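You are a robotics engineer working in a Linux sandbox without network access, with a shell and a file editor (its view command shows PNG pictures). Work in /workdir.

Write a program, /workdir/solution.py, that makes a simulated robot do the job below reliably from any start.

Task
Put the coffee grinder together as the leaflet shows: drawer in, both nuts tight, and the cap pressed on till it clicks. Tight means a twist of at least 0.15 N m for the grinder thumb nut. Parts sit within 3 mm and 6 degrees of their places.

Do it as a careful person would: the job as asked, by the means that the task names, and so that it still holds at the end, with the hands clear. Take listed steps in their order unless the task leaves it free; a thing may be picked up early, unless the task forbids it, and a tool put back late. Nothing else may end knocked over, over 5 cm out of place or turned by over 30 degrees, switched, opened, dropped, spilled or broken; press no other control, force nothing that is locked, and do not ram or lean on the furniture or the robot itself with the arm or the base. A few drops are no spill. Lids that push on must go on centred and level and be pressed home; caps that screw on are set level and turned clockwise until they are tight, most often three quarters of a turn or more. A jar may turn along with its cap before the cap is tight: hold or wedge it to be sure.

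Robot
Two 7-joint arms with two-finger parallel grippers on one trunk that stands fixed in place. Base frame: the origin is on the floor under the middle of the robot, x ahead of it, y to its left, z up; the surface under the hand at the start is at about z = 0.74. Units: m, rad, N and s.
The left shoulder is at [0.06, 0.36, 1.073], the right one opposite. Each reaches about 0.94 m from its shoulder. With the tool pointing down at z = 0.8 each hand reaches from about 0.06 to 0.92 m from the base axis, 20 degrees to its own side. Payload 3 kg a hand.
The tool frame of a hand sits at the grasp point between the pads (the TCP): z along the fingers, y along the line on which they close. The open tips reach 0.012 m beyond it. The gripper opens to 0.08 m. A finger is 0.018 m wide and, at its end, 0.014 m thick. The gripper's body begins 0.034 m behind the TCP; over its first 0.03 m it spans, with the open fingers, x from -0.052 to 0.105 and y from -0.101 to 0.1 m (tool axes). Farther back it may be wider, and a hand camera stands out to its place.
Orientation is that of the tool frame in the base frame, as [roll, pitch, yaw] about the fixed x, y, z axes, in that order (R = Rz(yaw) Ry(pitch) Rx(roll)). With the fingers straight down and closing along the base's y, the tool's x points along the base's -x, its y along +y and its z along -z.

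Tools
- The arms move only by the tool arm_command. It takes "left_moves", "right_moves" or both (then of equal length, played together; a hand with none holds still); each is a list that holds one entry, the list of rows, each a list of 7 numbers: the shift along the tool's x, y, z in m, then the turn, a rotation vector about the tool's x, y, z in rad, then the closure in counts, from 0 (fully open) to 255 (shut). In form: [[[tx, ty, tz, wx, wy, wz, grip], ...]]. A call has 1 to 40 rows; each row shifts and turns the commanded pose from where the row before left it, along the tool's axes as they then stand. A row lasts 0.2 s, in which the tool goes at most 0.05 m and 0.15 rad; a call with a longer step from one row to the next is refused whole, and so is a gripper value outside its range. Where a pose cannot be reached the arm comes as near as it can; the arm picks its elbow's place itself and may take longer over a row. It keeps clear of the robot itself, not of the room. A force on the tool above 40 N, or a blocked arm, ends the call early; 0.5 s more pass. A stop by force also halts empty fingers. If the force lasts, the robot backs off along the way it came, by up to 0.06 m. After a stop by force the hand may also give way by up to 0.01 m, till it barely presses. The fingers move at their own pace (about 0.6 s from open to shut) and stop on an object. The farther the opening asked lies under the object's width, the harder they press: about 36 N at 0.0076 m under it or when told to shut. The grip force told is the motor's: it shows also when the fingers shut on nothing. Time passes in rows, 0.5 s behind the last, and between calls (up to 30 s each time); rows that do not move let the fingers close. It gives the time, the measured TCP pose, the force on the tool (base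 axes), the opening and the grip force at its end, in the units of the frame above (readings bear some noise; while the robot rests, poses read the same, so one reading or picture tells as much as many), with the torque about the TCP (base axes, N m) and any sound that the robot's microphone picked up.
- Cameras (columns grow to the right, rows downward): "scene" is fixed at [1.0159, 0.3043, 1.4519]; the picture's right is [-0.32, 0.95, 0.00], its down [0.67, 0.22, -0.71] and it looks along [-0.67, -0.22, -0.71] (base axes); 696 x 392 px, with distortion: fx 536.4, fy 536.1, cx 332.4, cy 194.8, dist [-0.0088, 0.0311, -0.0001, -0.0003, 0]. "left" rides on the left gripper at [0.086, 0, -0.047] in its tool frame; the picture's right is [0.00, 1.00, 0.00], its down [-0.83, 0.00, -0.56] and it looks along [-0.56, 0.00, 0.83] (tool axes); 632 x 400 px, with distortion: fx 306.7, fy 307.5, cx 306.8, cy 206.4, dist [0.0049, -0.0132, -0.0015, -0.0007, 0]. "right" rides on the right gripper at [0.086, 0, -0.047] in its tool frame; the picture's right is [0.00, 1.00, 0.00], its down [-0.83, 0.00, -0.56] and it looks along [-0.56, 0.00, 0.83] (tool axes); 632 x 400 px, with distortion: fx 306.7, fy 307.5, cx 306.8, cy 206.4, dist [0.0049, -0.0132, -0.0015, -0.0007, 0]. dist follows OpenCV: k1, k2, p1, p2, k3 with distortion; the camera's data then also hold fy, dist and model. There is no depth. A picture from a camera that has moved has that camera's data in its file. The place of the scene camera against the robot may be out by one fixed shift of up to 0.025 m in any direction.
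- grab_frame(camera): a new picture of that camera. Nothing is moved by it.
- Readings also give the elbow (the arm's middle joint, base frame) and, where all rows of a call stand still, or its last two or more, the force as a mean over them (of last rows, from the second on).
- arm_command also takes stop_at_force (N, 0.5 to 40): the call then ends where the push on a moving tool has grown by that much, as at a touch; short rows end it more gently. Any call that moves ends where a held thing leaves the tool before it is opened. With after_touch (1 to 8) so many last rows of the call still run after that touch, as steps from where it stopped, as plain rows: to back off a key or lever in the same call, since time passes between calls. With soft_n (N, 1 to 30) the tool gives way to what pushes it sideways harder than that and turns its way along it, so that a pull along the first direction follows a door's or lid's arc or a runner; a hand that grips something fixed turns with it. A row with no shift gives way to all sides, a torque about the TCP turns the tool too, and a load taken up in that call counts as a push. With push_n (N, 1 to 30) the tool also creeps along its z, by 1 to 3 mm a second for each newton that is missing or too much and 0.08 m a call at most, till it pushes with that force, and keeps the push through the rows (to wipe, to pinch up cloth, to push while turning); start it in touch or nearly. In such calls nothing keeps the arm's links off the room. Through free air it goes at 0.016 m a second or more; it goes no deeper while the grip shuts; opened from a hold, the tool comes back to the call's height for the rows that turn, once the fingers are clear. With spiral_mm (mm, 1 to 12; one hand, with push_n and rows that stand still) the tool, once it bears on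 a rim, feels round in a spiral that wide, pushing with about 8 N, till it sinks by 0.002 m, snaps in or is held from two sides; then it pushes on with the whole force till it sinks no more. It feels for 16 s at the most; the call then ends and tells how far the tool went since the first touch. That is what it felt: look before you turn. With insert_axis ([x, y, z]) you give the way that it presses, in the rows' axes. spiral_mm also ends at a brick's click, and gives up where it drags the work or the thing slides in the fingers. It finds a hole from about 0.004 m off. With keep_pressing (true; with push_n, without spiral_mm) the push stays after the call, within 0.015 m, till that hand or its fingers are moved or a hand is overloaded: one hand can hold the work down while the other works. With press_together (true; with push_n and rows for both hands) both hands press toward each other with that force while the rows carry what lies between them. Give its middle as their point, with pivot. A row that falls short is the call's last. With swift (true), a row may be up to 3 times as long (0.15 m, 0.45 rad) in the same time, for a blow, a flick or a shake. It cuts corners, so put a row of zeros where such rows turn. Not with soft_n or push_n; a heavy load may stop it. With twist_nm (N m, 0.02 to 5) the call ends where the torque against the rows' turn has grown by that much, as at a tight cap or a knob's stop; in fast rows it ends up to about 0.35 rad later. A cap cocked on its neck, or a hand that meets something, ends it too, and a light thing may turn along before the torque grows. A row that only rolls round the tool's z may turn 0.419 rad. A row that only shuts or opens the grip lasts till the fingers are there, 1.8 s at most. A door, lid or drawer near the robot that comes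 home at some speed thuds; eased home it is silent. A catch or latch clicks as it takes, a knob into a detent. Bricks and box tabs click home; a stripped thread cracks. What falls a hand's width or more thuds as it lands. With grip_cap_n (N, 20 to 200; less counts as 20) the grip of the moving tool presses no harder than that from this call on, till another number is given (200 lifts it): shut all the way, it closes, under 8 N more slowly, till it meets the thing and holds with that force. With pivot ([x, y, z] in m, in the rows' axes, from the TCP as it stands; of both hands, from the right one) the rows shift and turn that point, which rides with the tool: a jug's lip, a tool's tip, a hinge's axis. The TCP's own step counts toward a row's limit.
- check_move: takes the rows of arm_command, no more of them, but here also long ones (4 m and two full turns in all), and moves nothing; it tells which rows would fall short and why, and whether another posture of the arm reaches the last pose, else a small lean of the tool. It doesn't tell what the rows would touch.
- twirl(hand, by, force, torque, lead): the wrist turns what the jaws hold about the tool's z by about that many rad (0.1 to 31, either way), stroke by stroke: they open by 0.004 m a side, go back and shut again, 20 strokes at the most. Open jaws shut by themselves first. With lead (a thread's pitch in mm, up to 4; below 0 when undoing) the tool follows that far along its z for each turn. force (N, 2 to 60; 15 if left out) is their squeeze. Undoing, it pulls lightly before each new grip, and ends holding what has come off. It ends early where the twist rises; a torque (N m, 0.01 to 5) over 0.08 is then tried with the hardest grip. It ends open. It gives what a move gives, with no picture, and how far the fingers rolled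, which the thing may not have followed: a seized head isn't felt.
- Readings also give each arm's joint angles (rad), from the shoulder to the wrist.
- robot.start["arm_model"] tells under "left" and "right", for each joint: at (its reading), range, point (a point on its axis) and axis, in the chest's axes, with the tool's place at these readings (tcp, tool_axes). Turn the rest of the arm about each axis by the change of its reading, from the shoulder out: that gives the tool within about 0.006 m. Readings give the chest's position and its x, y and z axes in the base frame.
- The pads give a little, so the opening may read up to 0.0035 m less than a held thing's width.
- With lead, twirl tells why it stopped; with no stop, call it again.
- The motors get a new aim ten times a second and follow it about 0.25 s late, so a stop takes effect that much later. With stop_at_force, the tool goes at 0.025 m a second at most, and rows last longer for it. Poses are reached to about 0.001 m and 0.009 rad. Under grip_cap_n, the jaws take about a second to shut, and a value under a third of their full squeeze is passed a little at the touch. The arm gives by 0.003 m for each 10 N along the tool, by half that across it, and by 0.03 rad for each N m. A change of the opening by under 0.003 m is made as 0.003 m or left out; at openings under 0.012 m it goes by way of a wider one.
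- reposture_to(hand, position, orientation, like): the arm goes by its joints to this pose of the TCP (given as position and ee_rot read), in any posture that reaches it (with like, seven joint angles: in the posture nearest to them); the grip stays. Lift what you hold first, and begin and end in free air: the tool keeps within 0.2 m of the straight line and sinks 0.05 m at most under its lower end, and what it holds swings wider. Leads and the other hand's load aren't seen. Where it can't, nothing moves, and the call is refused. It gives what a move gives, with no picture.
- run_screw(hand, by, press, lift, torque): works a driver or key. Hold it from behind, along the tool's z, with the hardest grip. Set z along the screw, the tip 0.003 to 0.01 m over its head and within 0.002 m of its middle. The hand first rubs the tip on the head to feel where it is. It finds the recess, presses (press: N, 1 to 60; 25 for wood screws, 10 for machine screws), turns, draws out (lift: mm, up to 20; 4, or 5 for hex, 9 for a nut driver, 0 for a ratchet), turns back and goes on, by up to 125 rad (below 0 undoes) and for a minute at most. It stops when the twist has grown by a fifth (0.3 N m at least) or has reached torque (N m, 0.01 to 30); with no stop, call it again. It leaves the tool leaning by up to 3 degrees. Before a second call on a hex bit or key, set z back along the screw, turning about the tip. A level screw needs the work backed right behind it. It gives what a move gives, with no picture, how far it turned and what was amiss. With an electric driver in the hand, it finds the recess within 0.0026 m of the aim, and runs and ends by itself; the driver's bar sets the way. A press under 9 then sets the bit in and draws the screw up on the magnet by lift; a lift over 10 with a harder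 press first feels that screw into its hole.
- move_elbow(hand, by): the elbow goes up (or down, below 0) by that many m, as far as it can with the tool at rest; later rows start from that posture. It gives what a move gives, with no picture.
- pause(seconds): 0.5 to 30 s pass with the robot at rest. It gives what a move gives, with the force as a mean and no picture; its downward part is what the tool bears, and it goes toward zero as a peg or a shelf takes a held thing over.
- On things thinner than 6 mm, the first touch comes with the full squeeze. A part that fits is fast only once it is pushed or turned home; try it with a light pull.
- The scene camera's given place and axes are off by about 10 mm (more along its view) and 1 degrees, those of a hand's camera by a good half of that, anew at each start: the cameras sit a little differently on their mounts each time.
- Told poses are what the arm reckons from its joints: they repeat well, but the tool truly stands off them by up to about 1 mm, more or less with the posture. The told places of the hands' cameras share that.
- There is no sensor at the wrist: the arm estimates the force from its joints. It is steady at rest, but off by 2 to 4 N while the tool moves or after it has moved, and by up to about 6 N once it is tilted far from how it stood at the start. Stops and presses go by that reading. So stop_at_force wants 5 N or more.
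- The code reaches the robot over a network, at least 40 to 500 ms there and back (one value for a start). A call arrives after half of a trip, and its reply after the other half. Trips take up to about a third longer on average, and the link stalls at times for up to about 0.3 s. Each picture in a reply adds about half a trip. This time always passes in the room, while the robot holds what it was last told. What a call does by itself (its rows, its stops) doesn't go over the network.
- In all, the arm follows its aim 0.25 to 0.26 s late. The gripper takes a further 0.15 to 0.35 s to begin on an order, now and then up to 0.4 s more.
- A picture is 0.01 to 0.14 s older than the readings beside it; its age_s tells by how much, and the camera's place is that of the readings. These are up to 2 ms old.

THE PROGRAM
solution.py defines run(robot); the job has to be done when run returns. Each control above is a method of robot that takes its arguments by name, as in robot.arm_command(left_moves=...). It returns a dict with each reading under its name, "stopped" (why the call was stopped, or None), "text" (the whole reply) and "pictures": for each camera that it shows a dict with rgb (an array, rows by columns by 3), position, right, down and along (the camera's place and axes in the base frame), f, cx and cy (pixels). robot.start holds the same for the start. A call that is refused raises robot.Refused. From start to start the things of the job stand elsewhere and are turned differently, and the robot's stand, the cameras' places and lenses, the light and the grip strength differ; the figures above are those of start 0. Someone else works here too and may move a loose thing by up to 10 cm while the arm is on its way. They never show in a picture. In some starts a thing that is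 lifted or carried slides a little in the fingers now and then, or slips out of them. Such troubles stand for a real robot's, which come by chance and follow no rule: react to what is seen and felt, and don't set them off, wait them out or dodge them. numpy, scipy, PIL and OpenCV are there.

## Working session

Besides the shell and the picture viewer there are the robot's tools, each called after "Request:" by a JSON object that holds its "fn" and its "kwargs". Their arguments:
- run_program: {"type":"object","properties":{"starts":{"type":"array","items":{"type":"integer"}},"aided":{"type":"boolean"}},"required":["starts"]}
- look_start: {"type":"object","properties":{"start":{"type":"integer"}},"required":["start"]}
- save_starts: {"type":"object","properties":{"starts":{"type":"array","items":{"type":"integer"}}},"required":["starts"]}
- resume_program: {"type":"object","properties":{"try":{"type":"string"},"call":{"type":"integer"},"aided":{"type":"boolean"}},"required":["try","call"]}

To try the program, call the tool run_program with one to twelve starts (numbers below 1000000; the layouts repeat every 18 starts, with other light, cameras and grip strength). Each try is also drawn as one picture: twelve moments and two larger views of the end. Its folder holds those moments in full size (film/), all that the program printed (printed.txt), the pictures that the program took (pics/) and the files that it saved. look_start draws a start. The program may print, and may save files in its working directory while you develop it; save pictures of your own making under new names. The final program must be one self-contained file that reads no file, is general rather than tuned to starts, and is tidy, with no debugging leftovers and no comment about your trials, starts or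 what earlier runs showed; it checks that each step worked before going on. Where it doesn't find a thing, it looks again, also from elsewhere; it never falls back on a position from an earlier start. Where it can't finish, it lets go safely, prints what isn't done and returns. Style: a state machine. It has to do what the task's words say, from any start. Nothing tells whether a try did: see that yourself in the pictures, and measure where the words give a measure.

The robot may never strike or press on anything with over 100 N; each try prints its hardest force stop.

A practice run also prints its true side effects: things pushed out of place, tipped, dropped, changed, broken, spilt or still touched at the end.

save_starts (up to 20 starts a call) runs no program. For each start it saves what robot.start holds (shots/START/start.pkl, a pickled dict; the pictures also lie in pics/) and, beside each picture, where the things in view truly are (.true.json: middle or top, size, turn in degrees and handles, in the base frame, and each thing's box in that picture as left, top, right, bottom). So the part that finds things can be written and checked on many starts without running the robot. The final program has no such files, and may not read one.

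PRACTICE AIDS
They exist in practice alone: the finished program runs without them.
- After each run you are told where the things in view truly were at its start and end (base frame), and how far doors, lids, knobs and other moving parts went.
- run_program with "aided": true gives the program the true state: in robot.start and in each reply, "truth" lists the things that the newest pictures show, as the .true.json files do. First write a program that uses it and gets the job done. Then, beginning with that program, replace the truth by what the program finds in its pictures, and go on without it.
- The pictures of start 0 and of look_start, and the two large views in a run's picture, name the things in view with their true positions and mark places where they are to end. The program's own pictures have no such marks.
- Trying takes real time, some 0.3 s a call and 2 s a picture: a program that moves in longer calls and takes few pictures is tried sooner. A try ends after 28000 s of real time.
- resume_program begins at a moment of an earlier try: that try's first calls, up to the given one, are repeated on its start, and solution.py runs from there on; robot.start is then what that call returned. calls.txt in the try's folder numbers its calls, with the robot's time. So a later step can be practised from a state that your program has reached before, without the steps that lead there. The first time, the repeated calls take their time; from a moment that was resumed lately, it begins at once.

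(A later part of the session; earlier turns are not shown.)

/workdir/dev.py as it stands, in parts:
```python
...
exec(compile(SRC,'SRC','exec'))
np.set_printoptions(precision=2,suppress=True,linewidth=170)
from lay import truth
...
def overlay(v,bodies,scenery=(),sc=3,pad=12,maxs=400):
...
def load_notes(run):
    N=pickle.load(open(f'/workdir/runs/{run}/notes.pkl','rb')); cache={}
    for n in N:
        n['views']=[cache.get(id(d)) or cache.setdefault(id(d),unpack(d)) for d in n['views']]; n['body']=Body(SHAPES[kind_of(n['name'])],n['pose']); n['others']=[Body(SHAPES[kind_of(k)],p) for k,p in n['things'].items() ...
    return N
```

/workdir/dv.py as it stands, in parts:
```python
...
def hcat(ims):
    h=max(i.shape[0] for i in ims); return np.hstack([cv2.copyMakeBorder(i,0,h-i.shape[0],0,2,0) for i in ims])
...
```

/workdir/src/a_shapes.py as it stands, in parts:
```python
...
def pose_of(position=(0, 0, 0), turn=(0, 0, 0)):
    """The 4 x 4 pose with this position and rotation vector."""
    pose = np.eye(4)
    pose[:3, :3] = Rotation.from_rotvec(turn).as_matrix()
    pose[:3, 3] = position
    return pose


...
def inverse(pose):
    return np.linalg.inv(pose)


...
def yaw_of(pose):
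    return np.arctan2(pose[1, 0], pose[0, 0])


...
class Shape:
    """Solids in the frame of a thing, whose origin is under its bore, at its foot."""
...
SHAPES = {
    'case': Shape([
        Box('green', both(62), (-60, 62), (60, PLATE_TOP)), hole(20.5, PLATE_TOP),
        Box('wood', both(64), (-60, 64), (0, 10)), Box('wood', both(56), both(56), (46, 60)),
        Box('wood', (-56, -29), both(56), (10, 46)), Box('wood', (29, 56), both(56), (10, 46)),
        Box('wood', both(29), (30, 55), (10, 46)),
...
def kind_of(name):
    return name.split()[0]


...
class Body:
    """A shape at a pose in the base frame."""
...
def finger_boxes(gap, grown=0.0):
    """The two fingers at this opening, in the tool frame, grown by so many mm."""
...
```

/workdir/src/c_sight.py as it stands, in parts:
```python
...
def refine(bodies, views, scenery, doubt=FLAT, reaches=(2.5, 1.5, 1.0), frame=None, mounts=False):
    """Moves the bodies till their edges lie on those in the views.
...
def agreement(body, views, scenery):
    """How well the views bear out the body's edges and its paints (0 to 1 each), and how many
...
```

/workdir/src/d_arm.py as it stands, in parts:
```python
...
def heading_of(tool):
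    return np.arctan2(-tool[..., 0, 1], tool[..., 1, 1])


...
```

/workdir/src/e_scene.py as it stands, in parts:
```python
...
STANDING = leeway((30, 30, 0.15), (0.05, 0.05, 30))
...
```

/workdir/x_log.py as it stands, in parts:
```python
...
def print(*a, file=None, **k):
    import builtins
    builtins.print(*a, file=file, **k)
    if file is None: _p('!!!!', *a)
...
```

```bash
cd /workdir; ./lg 016_start0 149 400 | head -120
```

```text
149 feel short 0.6 [-1. 4. 0.] gap 22.6 z 141.8
149 entered 125.80597904356372
150 == tighten nut 1 t 296.6 real 62
153 back t 299.4 [555.6 -41.3 881.6] F [-0.6 2. -1.3] M [-26. -8. 4.] gap 29.6 grip 0.1 head 57 NUT 84.0 0.873 CASE -180.0 [0.505, -0.044] 
155 light 0 t 303.8 [556. -41.5 881.8] F [0.1 1.8 -1.7] M [-16. 12. -1.] gap 23.3 grip 17.4 head 135 NUT 162.0 0.872 CASE -180.0 [0.506, -0.044] 
158 back t 308.6 [555.2 -41.7 881.] F [-0.6 2.6 -0.1] M [-16. -5. -5.] gap 29.3 grip 0.1 head 57 NUT 162.0 0.872 CASE -180.0 [0.506, -0.044] 
160 light 1 t 313.1 [555.5 -41.3 880.4] F [-0.7 2.5 -1.1] M [-20 -1. 14.] gap 22.8 grip 18.0 head 135 NUT -120.0 0.871 CASE -180.0 [0.505, -0.044] 
163 back t 318.2 [555.1 -42.2 879.8] F [-1. 1.9 -1.] M [-7. -10 -15.] gap 29.8 grip 0.1 head 57 NUT -120.0 0.871 CASE -180.0 [0.505, -0.044] 
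165 light 2 t 323.3 [555.2 -41.3 879.1] F [-0.1 2. -1.1] M [-24. -5. 1.] gap 23.4 grip 17.0 head 135 NUT -41.0 0.871 CASE -180.0 [0.505, -0.043] 
168 back t 328.9 [555.5 -41.4 879.2] F [-1.3 3.4 -0.5] M [-35. -4. -7.] gap 29.4 grip 0.1 head 57 NUT -41.0 0.871 CASE -180.0 [0.505, -0.043] 
170 light 3 t 333.9 [555.3 -41.2 878.5] F [-2.3 1.5 -1.4] M [-17. -15. 1.] gap 23.2 grip 17.1 head 135 NUT 36.0 0.87 CASE 180.0 [0.505, -0.043] 
173 back t 339.6 [555.4 -41.3 879.] F [-1.7 2.4 -2.5] M [-19. -12. -6.] gap 29.2 grip 0.2 head 57 NUT 36.0 0.87 CASE 180.0 [0.505, -0.043] 
175 light 4 t 345.2 [555.2 -41. 878.2] F [-2.7 2.2 -1.2] M [-31. -3. 6.] gap 22.8 grip 21.2 head 135 NUT 118.0 0.869 CASE 180.0 [0.505, -0.043] 
178 back t 350.8 [555.5 -41.6 877.] F [-0.7 1.6 -2.1] M [-2. 4. 8.] gap 29.8 grip 0.0 head 57 NUT 118.0 0.869 CASE 180.0 [0.505, -0.043] 
180 light 5 t 355.9 [556.1 -41.9 876.3] F [-1.7 0.3 -3.1] M [1. -20 -5.] gap 23.4 grip 17.1 head 135 NUT -163.0 0.868 CASE 180.0 [0.506, -0.044] 
183 back t 361.8 [555.8 -40.9 877.1] F [-1.3 1.1 -2.6] M [1. -17. 2.] gap 29.4 grip 0.2 head 57 NUT -163.0 0.868 CASE 180.0 [0.506, -0.044] 
185 hard 30.1 t 363.9 [556. -41.1 877.1] F [0.2 0 -2.3] M [-5. 4. 11.] gap 22.7 grip 36.3 head 23 NUT 162.0 0.868 CASE 180.0 [0.506, -0.044] 
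187 hard 30.7 t 365.7 [556.1 -41.3 877.] F [-0.9 3.1 -0.4] M [-19. -19. -6.] gap 22.7 grip 35.6 head -12 NUT 127.0 0.868 CASE 180.0 [0.506, -0.044] 
189 hard 31.3 t 367.6 [555.9 -41.4 876.7] F [-1. 1.5 -0.2] M [-5. 4. -5.] gap 22.7 grip 36.2 head -46 NUT 93.0 0.868 CASE 180.0 [0.506, -0.044] 
191 hard 31.9 t 369.4 [555.7 -41.5 876.6] F [-0.8 2.2 -1.4] M [-11. 4. -11.] gap 22.7 grip 35.8 head -80 NUT 59.0 0.868 CASE 180.0 [0.506, -0.044] 
193 hard 32.5 t 371.2 [555.4 -41.5 876.5] F [-1.3 1.7 -0.5] M [-11. 1. 7.] gap 22.6 grip 35.8 head -115 NUT 24.0 0.868 CASE 180.0 [0.506, -0.044] 
195 hard 33.1 t 373.0 [555.2 -41.4 876.5] F [-1.6 1.3 -1.1] M [-6. -5. -10.] gap 22.6 grip 36.4 head -149 NUT -11.0 0.868 CASE 180.0 [0.506, -0.044] 
197 hard 33.7 t 375.5 [555.1 -41.2 876.4] F [-0.7 1.8 -1.5] M [-35. -9. 11.] gap 22.6 grip 35.6 head 177 NUT -45.0 0.868 CASE 180.0 [0.506, -0.044] 
199 hard 34.3 t 377.2 [555.2 -40.9 876.3] F [-2.6 -1. -4.8] M [11. -4. -14.] gap 22.6 grip 36.1 head 142 NUT -80.0 0.867 CASE 180.0 [0.506, -0.043] 
202 back t 382.9 [556.1 -41.5 877.1] F [-1.7 2.7 -1.] M [-12. -5. 8.] gap 29.6 grip 0.2 head 57 NUT -80.0 0.867 CASE 180.0 [0.506, -0.043] 
204 hard 34.9 t 385.1 [555.9 -41. 875.9] F [-1.2 1.8 -1.6] M [-2. -2. -18.] gap 22.6 grip 36.2 head 23 NUT -114.0 0.867 CASE 180.0 [0.506, -0.044] 
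206 hard 35.5 t 387.6 [555.9 -40.9 875.8] F [-0.2 2.4 -0.1] M [-13. 7. -6.] gap 22.6 grip 36.0 head -12 NUT -148.0 0.867 CASE 180.0 [0.506, -0.044] 
208 hard 36.1 t 389.4 [556.3 -41.4 875.7] F [-0.2 1.7 -5.1] M [-11. -4. -22.] gap 22.6 grip 36.3 head -46 NUT 178.0 0.867 CASE 179.0 [0.506, -0.044] 
210 hard 36.7 t 391.1 [556.1 -41.3 875.8] F [0.2 1. -5.5] M [-6. 11. -4.] gap 22.6 grip 35.9 head -81 NUT 143.0 0.867 CASE 179.0 [0.506, -0.044] 
212 hard 37.3 t 392.9 [556.2 -41.4 875.7] F [0.2 2.5 -5.9] M [-32. 18. 6.] gap 22.6 grip 36.4 head -115 NUT 109.0 0.867 CASE 179.0 [0.506, -0.044] 
214 hard 37.9 t 394.7 [555.7 -42.3 875.4] F [-0.4 -0.9 -6.3] M [-9. 22. 17.] gap 22.6 grip 36.2 head -149 NUT 76.0 0.867 CASE 179.0 [0.506, -0.044] 
216 hard 38.5 t 396.5 [555.5 -41.8 875.2] F [-1. 2.5 -4.] M [-6. -15. 7.] gap 22.6 grip 36.2 head 176 NUT 43.0 0.867 CASE 149.0 [0.511, -0.019] 
218 hard 38.7 t 398.2 [555.2 -41.8 875.6] F [-2.9 2.6 -5.4] M [-22. -8. 24.] gap 22.6 grip 35.9 head 168 NUT 36.0 0.867 CASE 142.0 [0.514, -0.013] 
220 hard 38.8 t 400.0 [555.5 -41.9 875.6] F [-2.8 1.2 -4.2] M [-21. 2. 27.] gap 22.6 grip 36.6 head 160 NUT 27.0 0.867 CASE 135.0 [0.518, -0.008] 
222 hard 39.0 t 401.8 [555.7 -41.7 875.6] F [-3.5 1.8 -5.3] M [-17. -9. 27.] gap 22.6 grip 36.3 head 151 NUT 19.0 0.867 CASE 127.0 [0.524, -0.003] 
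225 back t 407.7 [555.2 -40.7 875.3] F [-1.1 1.4 -1.7] M [-19. -7. 4.] gap 29.6 grip 0.1 head 57 NUT 19.0 0.867 CASE 127.0 [0.524, -0.003] 
227 hard 39.1 t 409.9 [555.4 -40.9 875.3] F [-2.7 1.9 0.4] M [-5. -5. 22.] gap 23.2 grip 36.4 head 48 NUT 19.0 0.867 CASE 127.0 [0.524, -0.003] 
229 hard 39.3 t 411.6 [555.4 -41. 875.3] F [-1.1 2. -1.4] M [-16. -10 -4.] gap 22.8 grip 36.0 head 40 NUT 18.0 0.867 CASE 127.0 [0.524, -0.003] 
231 hard 39.4 t 413.4 [555.5 -41.1 875.3] F [-2.3 2.4 -0.8] M [-6. -15. 13.] gap 22.6 grip 35.9 head 31 NUT 18.0 0.867 CASE 127.0 [0.524, -0.003] 
233 hard 39.6 t 415.2 [556. -40.8 875.3] F [0.9 1.5 -1.1] M [-2. -5. 47.] gap 22.8 grip 35.5 head 23 NUT 14.0 0.867 CASE 127.0 [0.524, -0.003] 
235 hard 39.7 t 417.0 [555.6 -41.2 875.3] F [-0.1 0.9 -2.3] M [-15. -14. 13.] gap 23.2 grip 34.9 head 14 NUT 14.0 0.867 CASE 126.0 [0.523, -0.003] 
237 hard 39.9 t 418.8 [555.3 -41.6 875.3] F [-3. 0.2 -1.8] M [-13. 6. 6.] gap 22.8 grip 35.6 head 5 NUT 13.0 0.867 CASE 126.0 [0.523, -0.003] 
239 hard 40.0 t 420.5 [555.7 -41.8 875.3] F [-0.1 2.8 -2.] M [-25. 14. 30.] gap 22.6 grip 36.0 head -3 NUT 13.0 0.867 CASE 126.0 [0.523, -0.003] 
241 hard 40.2 t 422.4 [555.5 -41.8 875.3] F [-1.2 1.5 -1.2] M [19. 7. 23.] gap 23.0 grip 36.1 head -12 NUT 12.0 0.867 CASE 126.0 [0.523, -0.003] 
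243 open t 424.6 [555.6 -41.4 875.3] F [-0.3 0 0.1] M [2. 5. -14.] gap 30.0 grip 0.0 head 34 NUT 12.0 0.867 CASE 126.0 [0.523, -0.003] 
244 text: stopped in row 5 (left hand): the torque grew by the amount asked; the commanded pose is now the measured one
245 twist t 427.3 stopped in row 5 (left hand): the torque grew by the amount asked; the commanded pose is now the measured one [555. -41.5 875.2] F [-0.9 2.3 -2.7] M [-21. -2. -23.] gap 22.6 grip 35.9 head 27 
247 open t 429.6 [555.7 -41.9 875.1] F [-1.7 2.5 -0.2] M [-33. -4. -25.] gap 29.6 grip 0.0 head 74 NUT 12.0 0.867 CASE 126.0 [0.523, -0.003] 
248 text: stopped in row 4 (left hand): the torque grew by the amount asked; the commanded pose is now the measured one
249 twist t 431.6 stopped in row 4 (left hand): the torque grew by the amount asked; the commanded pose is now the measured one [555.1 -41.7 875.2] F [-1.1 2.6 0.] M [-19. 14. -40.] gap 23.2 grip 36.2 head 71 N
251 open t 435.1 [556.3 -40.2 875.2] F [-0.9 1. -1.5] M [-7. -12. -7.] gap 29.2 grip 0.0 head 117 NUT 13.0 0.867 CASE 126.0 [0.524, -0.004] 
252 text: stopped in row 3 (left hand): the torque grew by the amount asked; the commanded pose is now the measured one
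253 twist t 437.0 stopped in row 3 (left hand): the torque grew by the amount asked; the commanded pose is now the measured one [555.9 -40.3 875.2] F [0.1 1.8 -2.3] M [-7. 23. 2.] gap 22.6 grip 35.8 head 117 NU
255 open t 439.2 [555.3 -40 875.] F [-0.7 2.4 -1.5] M [-15. 5. -9.] gap 29.6 grip 0.1 head 120 NUT 13.0 0.867 CASE 127.0 [0.525, -0.003] 
257 light t 442.3 [556. -40.8 875.] F [1.3 4.2 -2.5] M [-3. 11. -10.] gap 23.2 grip 18.8 head 111 NUT 13.0 0.867 CASE 126.0 [0.525, -0.004] 
259 light t 444.9 [555.2 -41.6 875.2] F [-0.7 2.9 -1.3] M [-17. -9. 4.] gap 23.4 grip 19.3 head 103 NUT 12.0 0.867 CASE 126.0 [0.524, -0.004] 
261 light t 446.7 [555.4 -41.6 875.6] F [-2.2 5. -0.6] M [-21. -7. -15.] gap 23.2 grip 18.4 head 94 NUT 12.0 0.867 CASE 126.0 [0.524, -0.004] 
263 light t 448.5 [555.7 -41.2 875.9] F [-1.1 3.4 -1.9] M [-29. 0 25.] gap 22.9 grip 17.5 head 86 NUT 12.0 0.867 CASE 126.0 [0.524, -0.004] 
265 light t 451.0 [555.2 -41.6 876.2] F [-1.2 1.3 -0.3] M [-29. -10 3.] gap 23.3 grip 19.4 head 77 NUT 12.0 0.867 CASE 126.0 [0.524, -0.004] 
267 undo t 453.0 [554.8 -41.5 876.1] F [0.4 1.7 -1.7] M [-26. 15. -13.] gap 22.7 grip 34.6 head 82 NUT 12.0 0.867 CASE 126.0 [0.524, -0.004] 
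269 undo t 454.6 [554.7 -41.8 876.1] F [-0.4 1. -2.1] M [-12. -6. -20.] gap 22.6 grip 33.9 head 88 NUT 12.0 0.867 CASE 126.0 [0.524, -0.004] 
271 undo t 456.2 [554.6 -41.8 876.1] F [-1.6 1.3 -3.2] M [-12. -20 -45.] gap 22.7 grip 33.6 head 93 NUT 15.0 0.867 CASE 126.0 [0.524, -0.004] 
273 undo t 457.8 [554.8 -41.8 876.2] F [-3.1 1.8 -1.3] M [-24. 9. -19.] gap 22.7 grip 33.5 head 99 NUT 21.0 0.867 CASE 126.0 [0.524, -0.004] 
275 undo t 459.4 [555.1 -41.8 876.2] F [-2. 1. -2.] M [-3. -32. -2.] gap 22.7 grip 33.9 head 105 NUT 27.0 0.867 CASE 126.0 [0.524, -0.004] 
275 END real 1112
```

View /workdir/runs/015_start0/film.png

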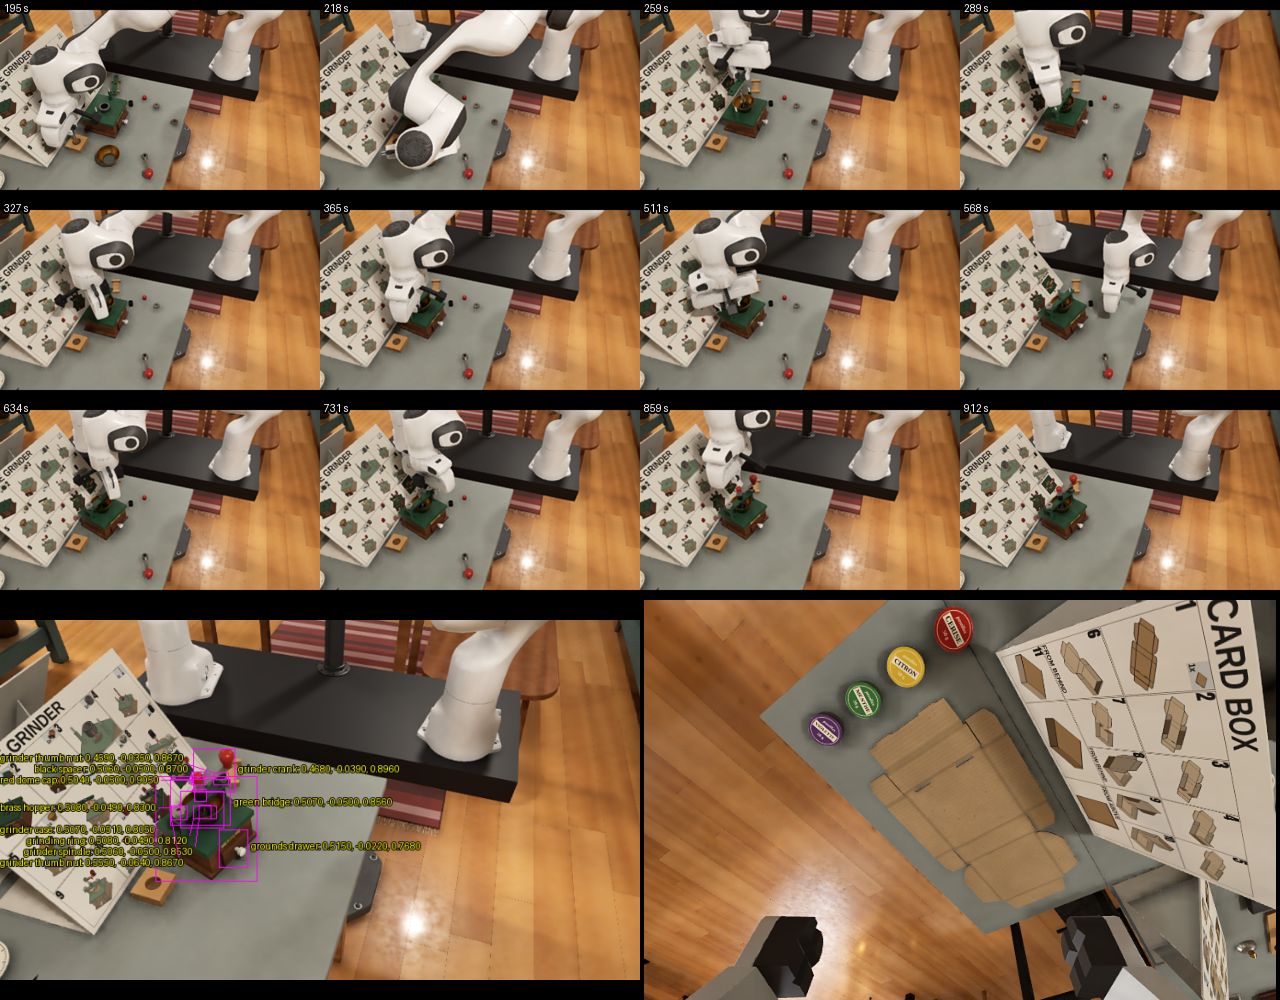

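```bash
cd /workdir; cat > t_b.py <<'E'
from dev import *
import copy,os
N=load_notes('016_start0'); n=N[-1]; v0=n['views'][0]; th=n['things']
for f in sorted(glob.glob('runs/016_start0/pics/*_left.png'))[2:34]:
    j=json.load(open(f[:-3]+'json')); v=copy.copy(v0); axes=np.array([j['right'],j['down'],j['along']],float).T; v.told=pose_of(j['position'],Rotation.from_matrix(axes).as_rotvec()); v.rgb=cv2.imread(f)[...,::-1].copy(); v.image=cv2.GaussianBlur(v.rgb.astype(np.float32),(0,0),0.6)
    v.tool=v.told@inverse(v0.told)@v0.tool; v.foreground=[Body(Shape(finger_boxes(.025,1.5),0),v.tool)]
    c=Body(SHAPES['case'],th['case'].copy()); o=[Body(SHAPES[kind_of(k)],p) for k,p in th.items() if k!='case']
    t=time.time(); refine([c],[v],o,STANDING,(2.5,1.5,.8)); print(f[-12:-9],'head %.0f'%np.degrees(heading_of(v.tool)),c.position*1e3,'%.1f'%np.degrees(yaw_of(c.pose)),np.round(agreement(c,[v],o),2),round(time.time()-t,2))
E
OMP_NUM_THREADS=1 python3 t_b.py
```

```text
186 head 57 [505.69 -41.47 740.04] -179.5 [  0.79   0.88 114.  ] 0.05
188 head 135 [506.26 -41.62 740.07] 180.0 [  0.83   0.89 202.  ] 0.05
191 head 57 [506.11 -41.74 740.02] -179.8 [  0.75   0.87 116.  ] 0.05
193 head 135 [505.31 -41.39 740.03] -179.9 [  0.85   0.89 196.  ] 0.05
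197 head 57 [505.32 -41.51 740.03] -179.7 [  0.8    0.86 119.  ] 0.05
199 head 135 [505.06 -40.87 740.01] -179.9 [  0.85   0.89 192.  ] 0.05
202 head 57 [504.84 -40.91 740.02] -179.7 [  0.74   0.88 113.  ] 0.05
204 head 135 [505.75 -41.43 740.03] 179.9 [  0.82   0.9  201.  ] 0.05
208 head 57 [505.39 -41.31 740.04] -179.9 [  0.75   0.89 114.  ] 0.05
210 head 135 [506.1  -41.15 740.02] 179.8 [  0.81   0.9  201.  ] 0.05
213 head 57 [505.55 -41.37 740.06] -179.9 [  0.75   0.87 116.  ] 0.05
216 head 135 [506.35 -41.8  740.02] 179.5 [  0.78   0.9  209.  ] 0.05
219 head 57 [506.41 -41.72 739.98] 179.6 [  0.71   0.87 119.  ] 0.05
221 head 23 [505.67 -41.13 740.01] 179.7 [ 0.82  0.92 58.  ] 0.04
223 head -12 [504.22 -42.13 740.17] -178.7 [ 0.58  0.6  66.  ] 0.04
225 head -46 [505.88 -40.46 739.92] 179.8 [ 0.68  0.94 87.  ] 0.04
227 head -80 [506.08 -40.8  739.94] 179.7 [  0.7    0.95 169.  ] 0.05
229 head -115 [506.31 -40.59 740.1 ] 179.8 [  0.76   0.94 245.  ] 0.05
231 head -149 [506.4  -40.81 740.03] 179.6 [  0.72   0.97 204.  ] 0.05
234 head 177 [506.33 -40.7  739.98] 179.7 [  0.8    0.95 243.  ] 0.05
236 head 142 [506.17 -41.18 740.  ] 179.8 [  0.84   0.93 243.  ] 0.05
239 head 57 [505.93 -41.37 740.02] 179.9 [  0.72   0.87 115.  ] 0.05
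241 head 23 [505.96 -41.16 739.99] 179.6 [ 0.75  0.9  58.  ] 0.04
243 head -12 [504.77 -41.93 740.14] -178.8 [ 0.55  0.57 65.  ] 0.04
245 head -46 [506.46 -40.82 739.94] 179.7 [ 0.74  0.96 78.  ] 0.05
247 head -81 [506.76 -40.74 739.92] 179.4 [  0.69   0.92 170.  ] 0.05
249 head -115 [506.68 -40.85 740.15] 179.5 [  0.77   0.95 243.  ] 0.05
251 head -149 [506.44 -40.77 740.05] 178.9 [  0.73   0.98 202.  ] 0.05
254 head 176 [505.52 -41.39 740.05] 179.4 [  0.21   0.62 241.  ] 0.05
256 head 168 [505.14 -42.32 740.04] -179.5 [  0.18   0.52 237.  ] 0.05
258 head 160 [505.58 -40.6  740.04] 178.8 [  0.18   0.47 237.  ] 0.05
260 head 151 [505.76 -41.75 740.04] -179.5 [  0.17   0.39 240.  ] 0.05
```

```bash
cd /workdir; cat > t_n.py <<'E'
from dev import *
N=load_notes(sys.argv[1]); ims=[]
for a in sys.argv[3:]:
    c,name=a.split(':'); n=max([n for n in N if n['call']==int(c) and n['name'].replace(' ','')==name],key=lambda n:n['score'])
    ims.append(overlay(n['views'][-1],[n['body']],n['others'],sc=8,maxs=int(sys.argv[2]),pad=18))
cv2.imwrite('v/a.png',hcat(ims))
E
python3 t_n.py 015_start0 400 269:cap 273:cap 275:cap 282:cap; sed -i "s/np.set_printoptions(precision=2/np.set_printoptions(precision=2/" dev.py
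```

```text
(no output)
```

View /workdir/v/a.png

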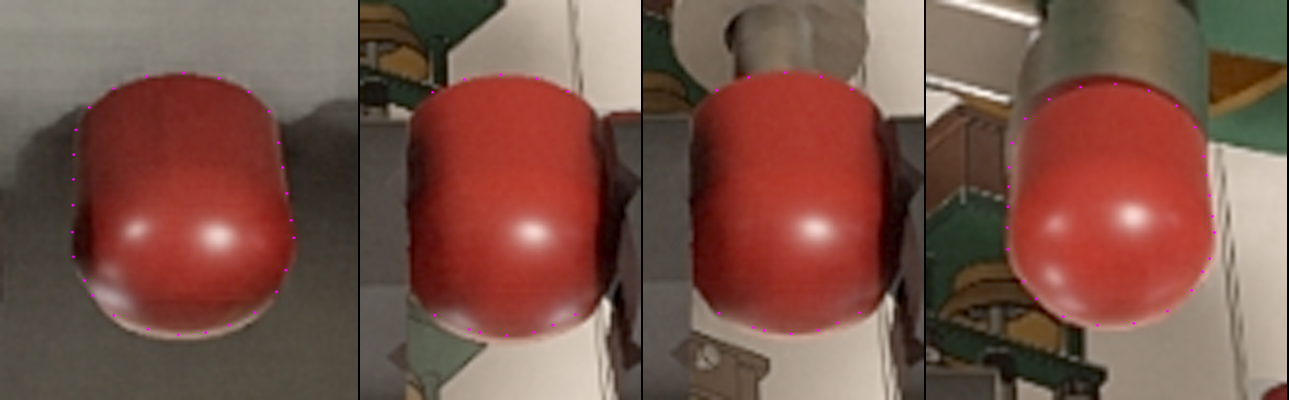

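```bash
cd /workdir; cat > t_b.py <<'E'
from dev import *
for run in ('015_start0','012_start0','010_start0','010_start4'):
  C=pickle.load(open(f'runs/{run}/calls.pkl','rb'))
  for i in range(3,len(C)-1):
    if C[i] and C[i][0]=='arm_command' and C[i-1] and C[i-1][0]=='grab_frame' and C[i-2] and 'left_position' in C[i-2][2]:
        h=list(C[i][1])[0][:-6]; rows=C[i][1][h+'_moves'][0]
        if len(rows)==1 and rows[0][6]==255: print(run,i+1,(np.array(C[i][2][h+'_position'])-C[i-2][2][h+'_position'])*1e3,C[i][2][h+'_finger_gap'],C[i][2][h+'_wrist_force'],np.array(C[i][2][h+'_position'])[2])
E
python3 t_b.py
```

```text
015_start0 202 [0. 0. 0.] 0.0226 [-1.7, 1.8, -1.7] 0.7564
015_start0 236 [0.1 0.2 0.1] 0.0172 [-0.8, 1.1, -1.2] 0.7585
015_start0 253 [0.  0.3 0.1] 0.0179 [-1.3, 1.7, -1.2] 0.7579
015_start0 270 [ 0.   0.1 -0.8] 0.0166 [-1.2, 0.7, -2.6] 0.7539
012_start0 104 [0.1 0.  0.2] 0.0728 [-1.4, 0.1, 0.7] 0.7808
012_start0 121 [-0.1  0.   0.2] 0.0196 [-1.2, 1.8, -0.9] 0.766
012_start0 142 [0.  0.2 0. ] 0.0226 [0.8, 2.2, -0.4] 0.7562
012_start0 161 [-0.1  0.   0.1] 0.0226 [-1.9, 3.7, -0.4] 0.7561
012_start0 180 [-0.1  0.1 -0.2] 0.0172 [0.8, 1.1, -1.3] 0.758
012_start0 197 [0.  0.  0.2] 0.0179 [-1.9, 2.6, -2.8] 0.7584
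012_start0 214 [-0.1  0.   0.1] 0.0166 [-0.2, 1.8, -1.0] 0.7541
010_start0 32 [0.2 0.  0.2] 0.0413 [-0.6, 1.4, -0.8] 0.8145
010_start0 47 [-0.2 -0.1  0.2] 0.0542 [-0.8, 1.3, 0.0] 0.7735
010_start4 32 [-0.8 -0.1 -1.1] 0.0542 [-2.0, 0.4, 0.0] 0.7733
```

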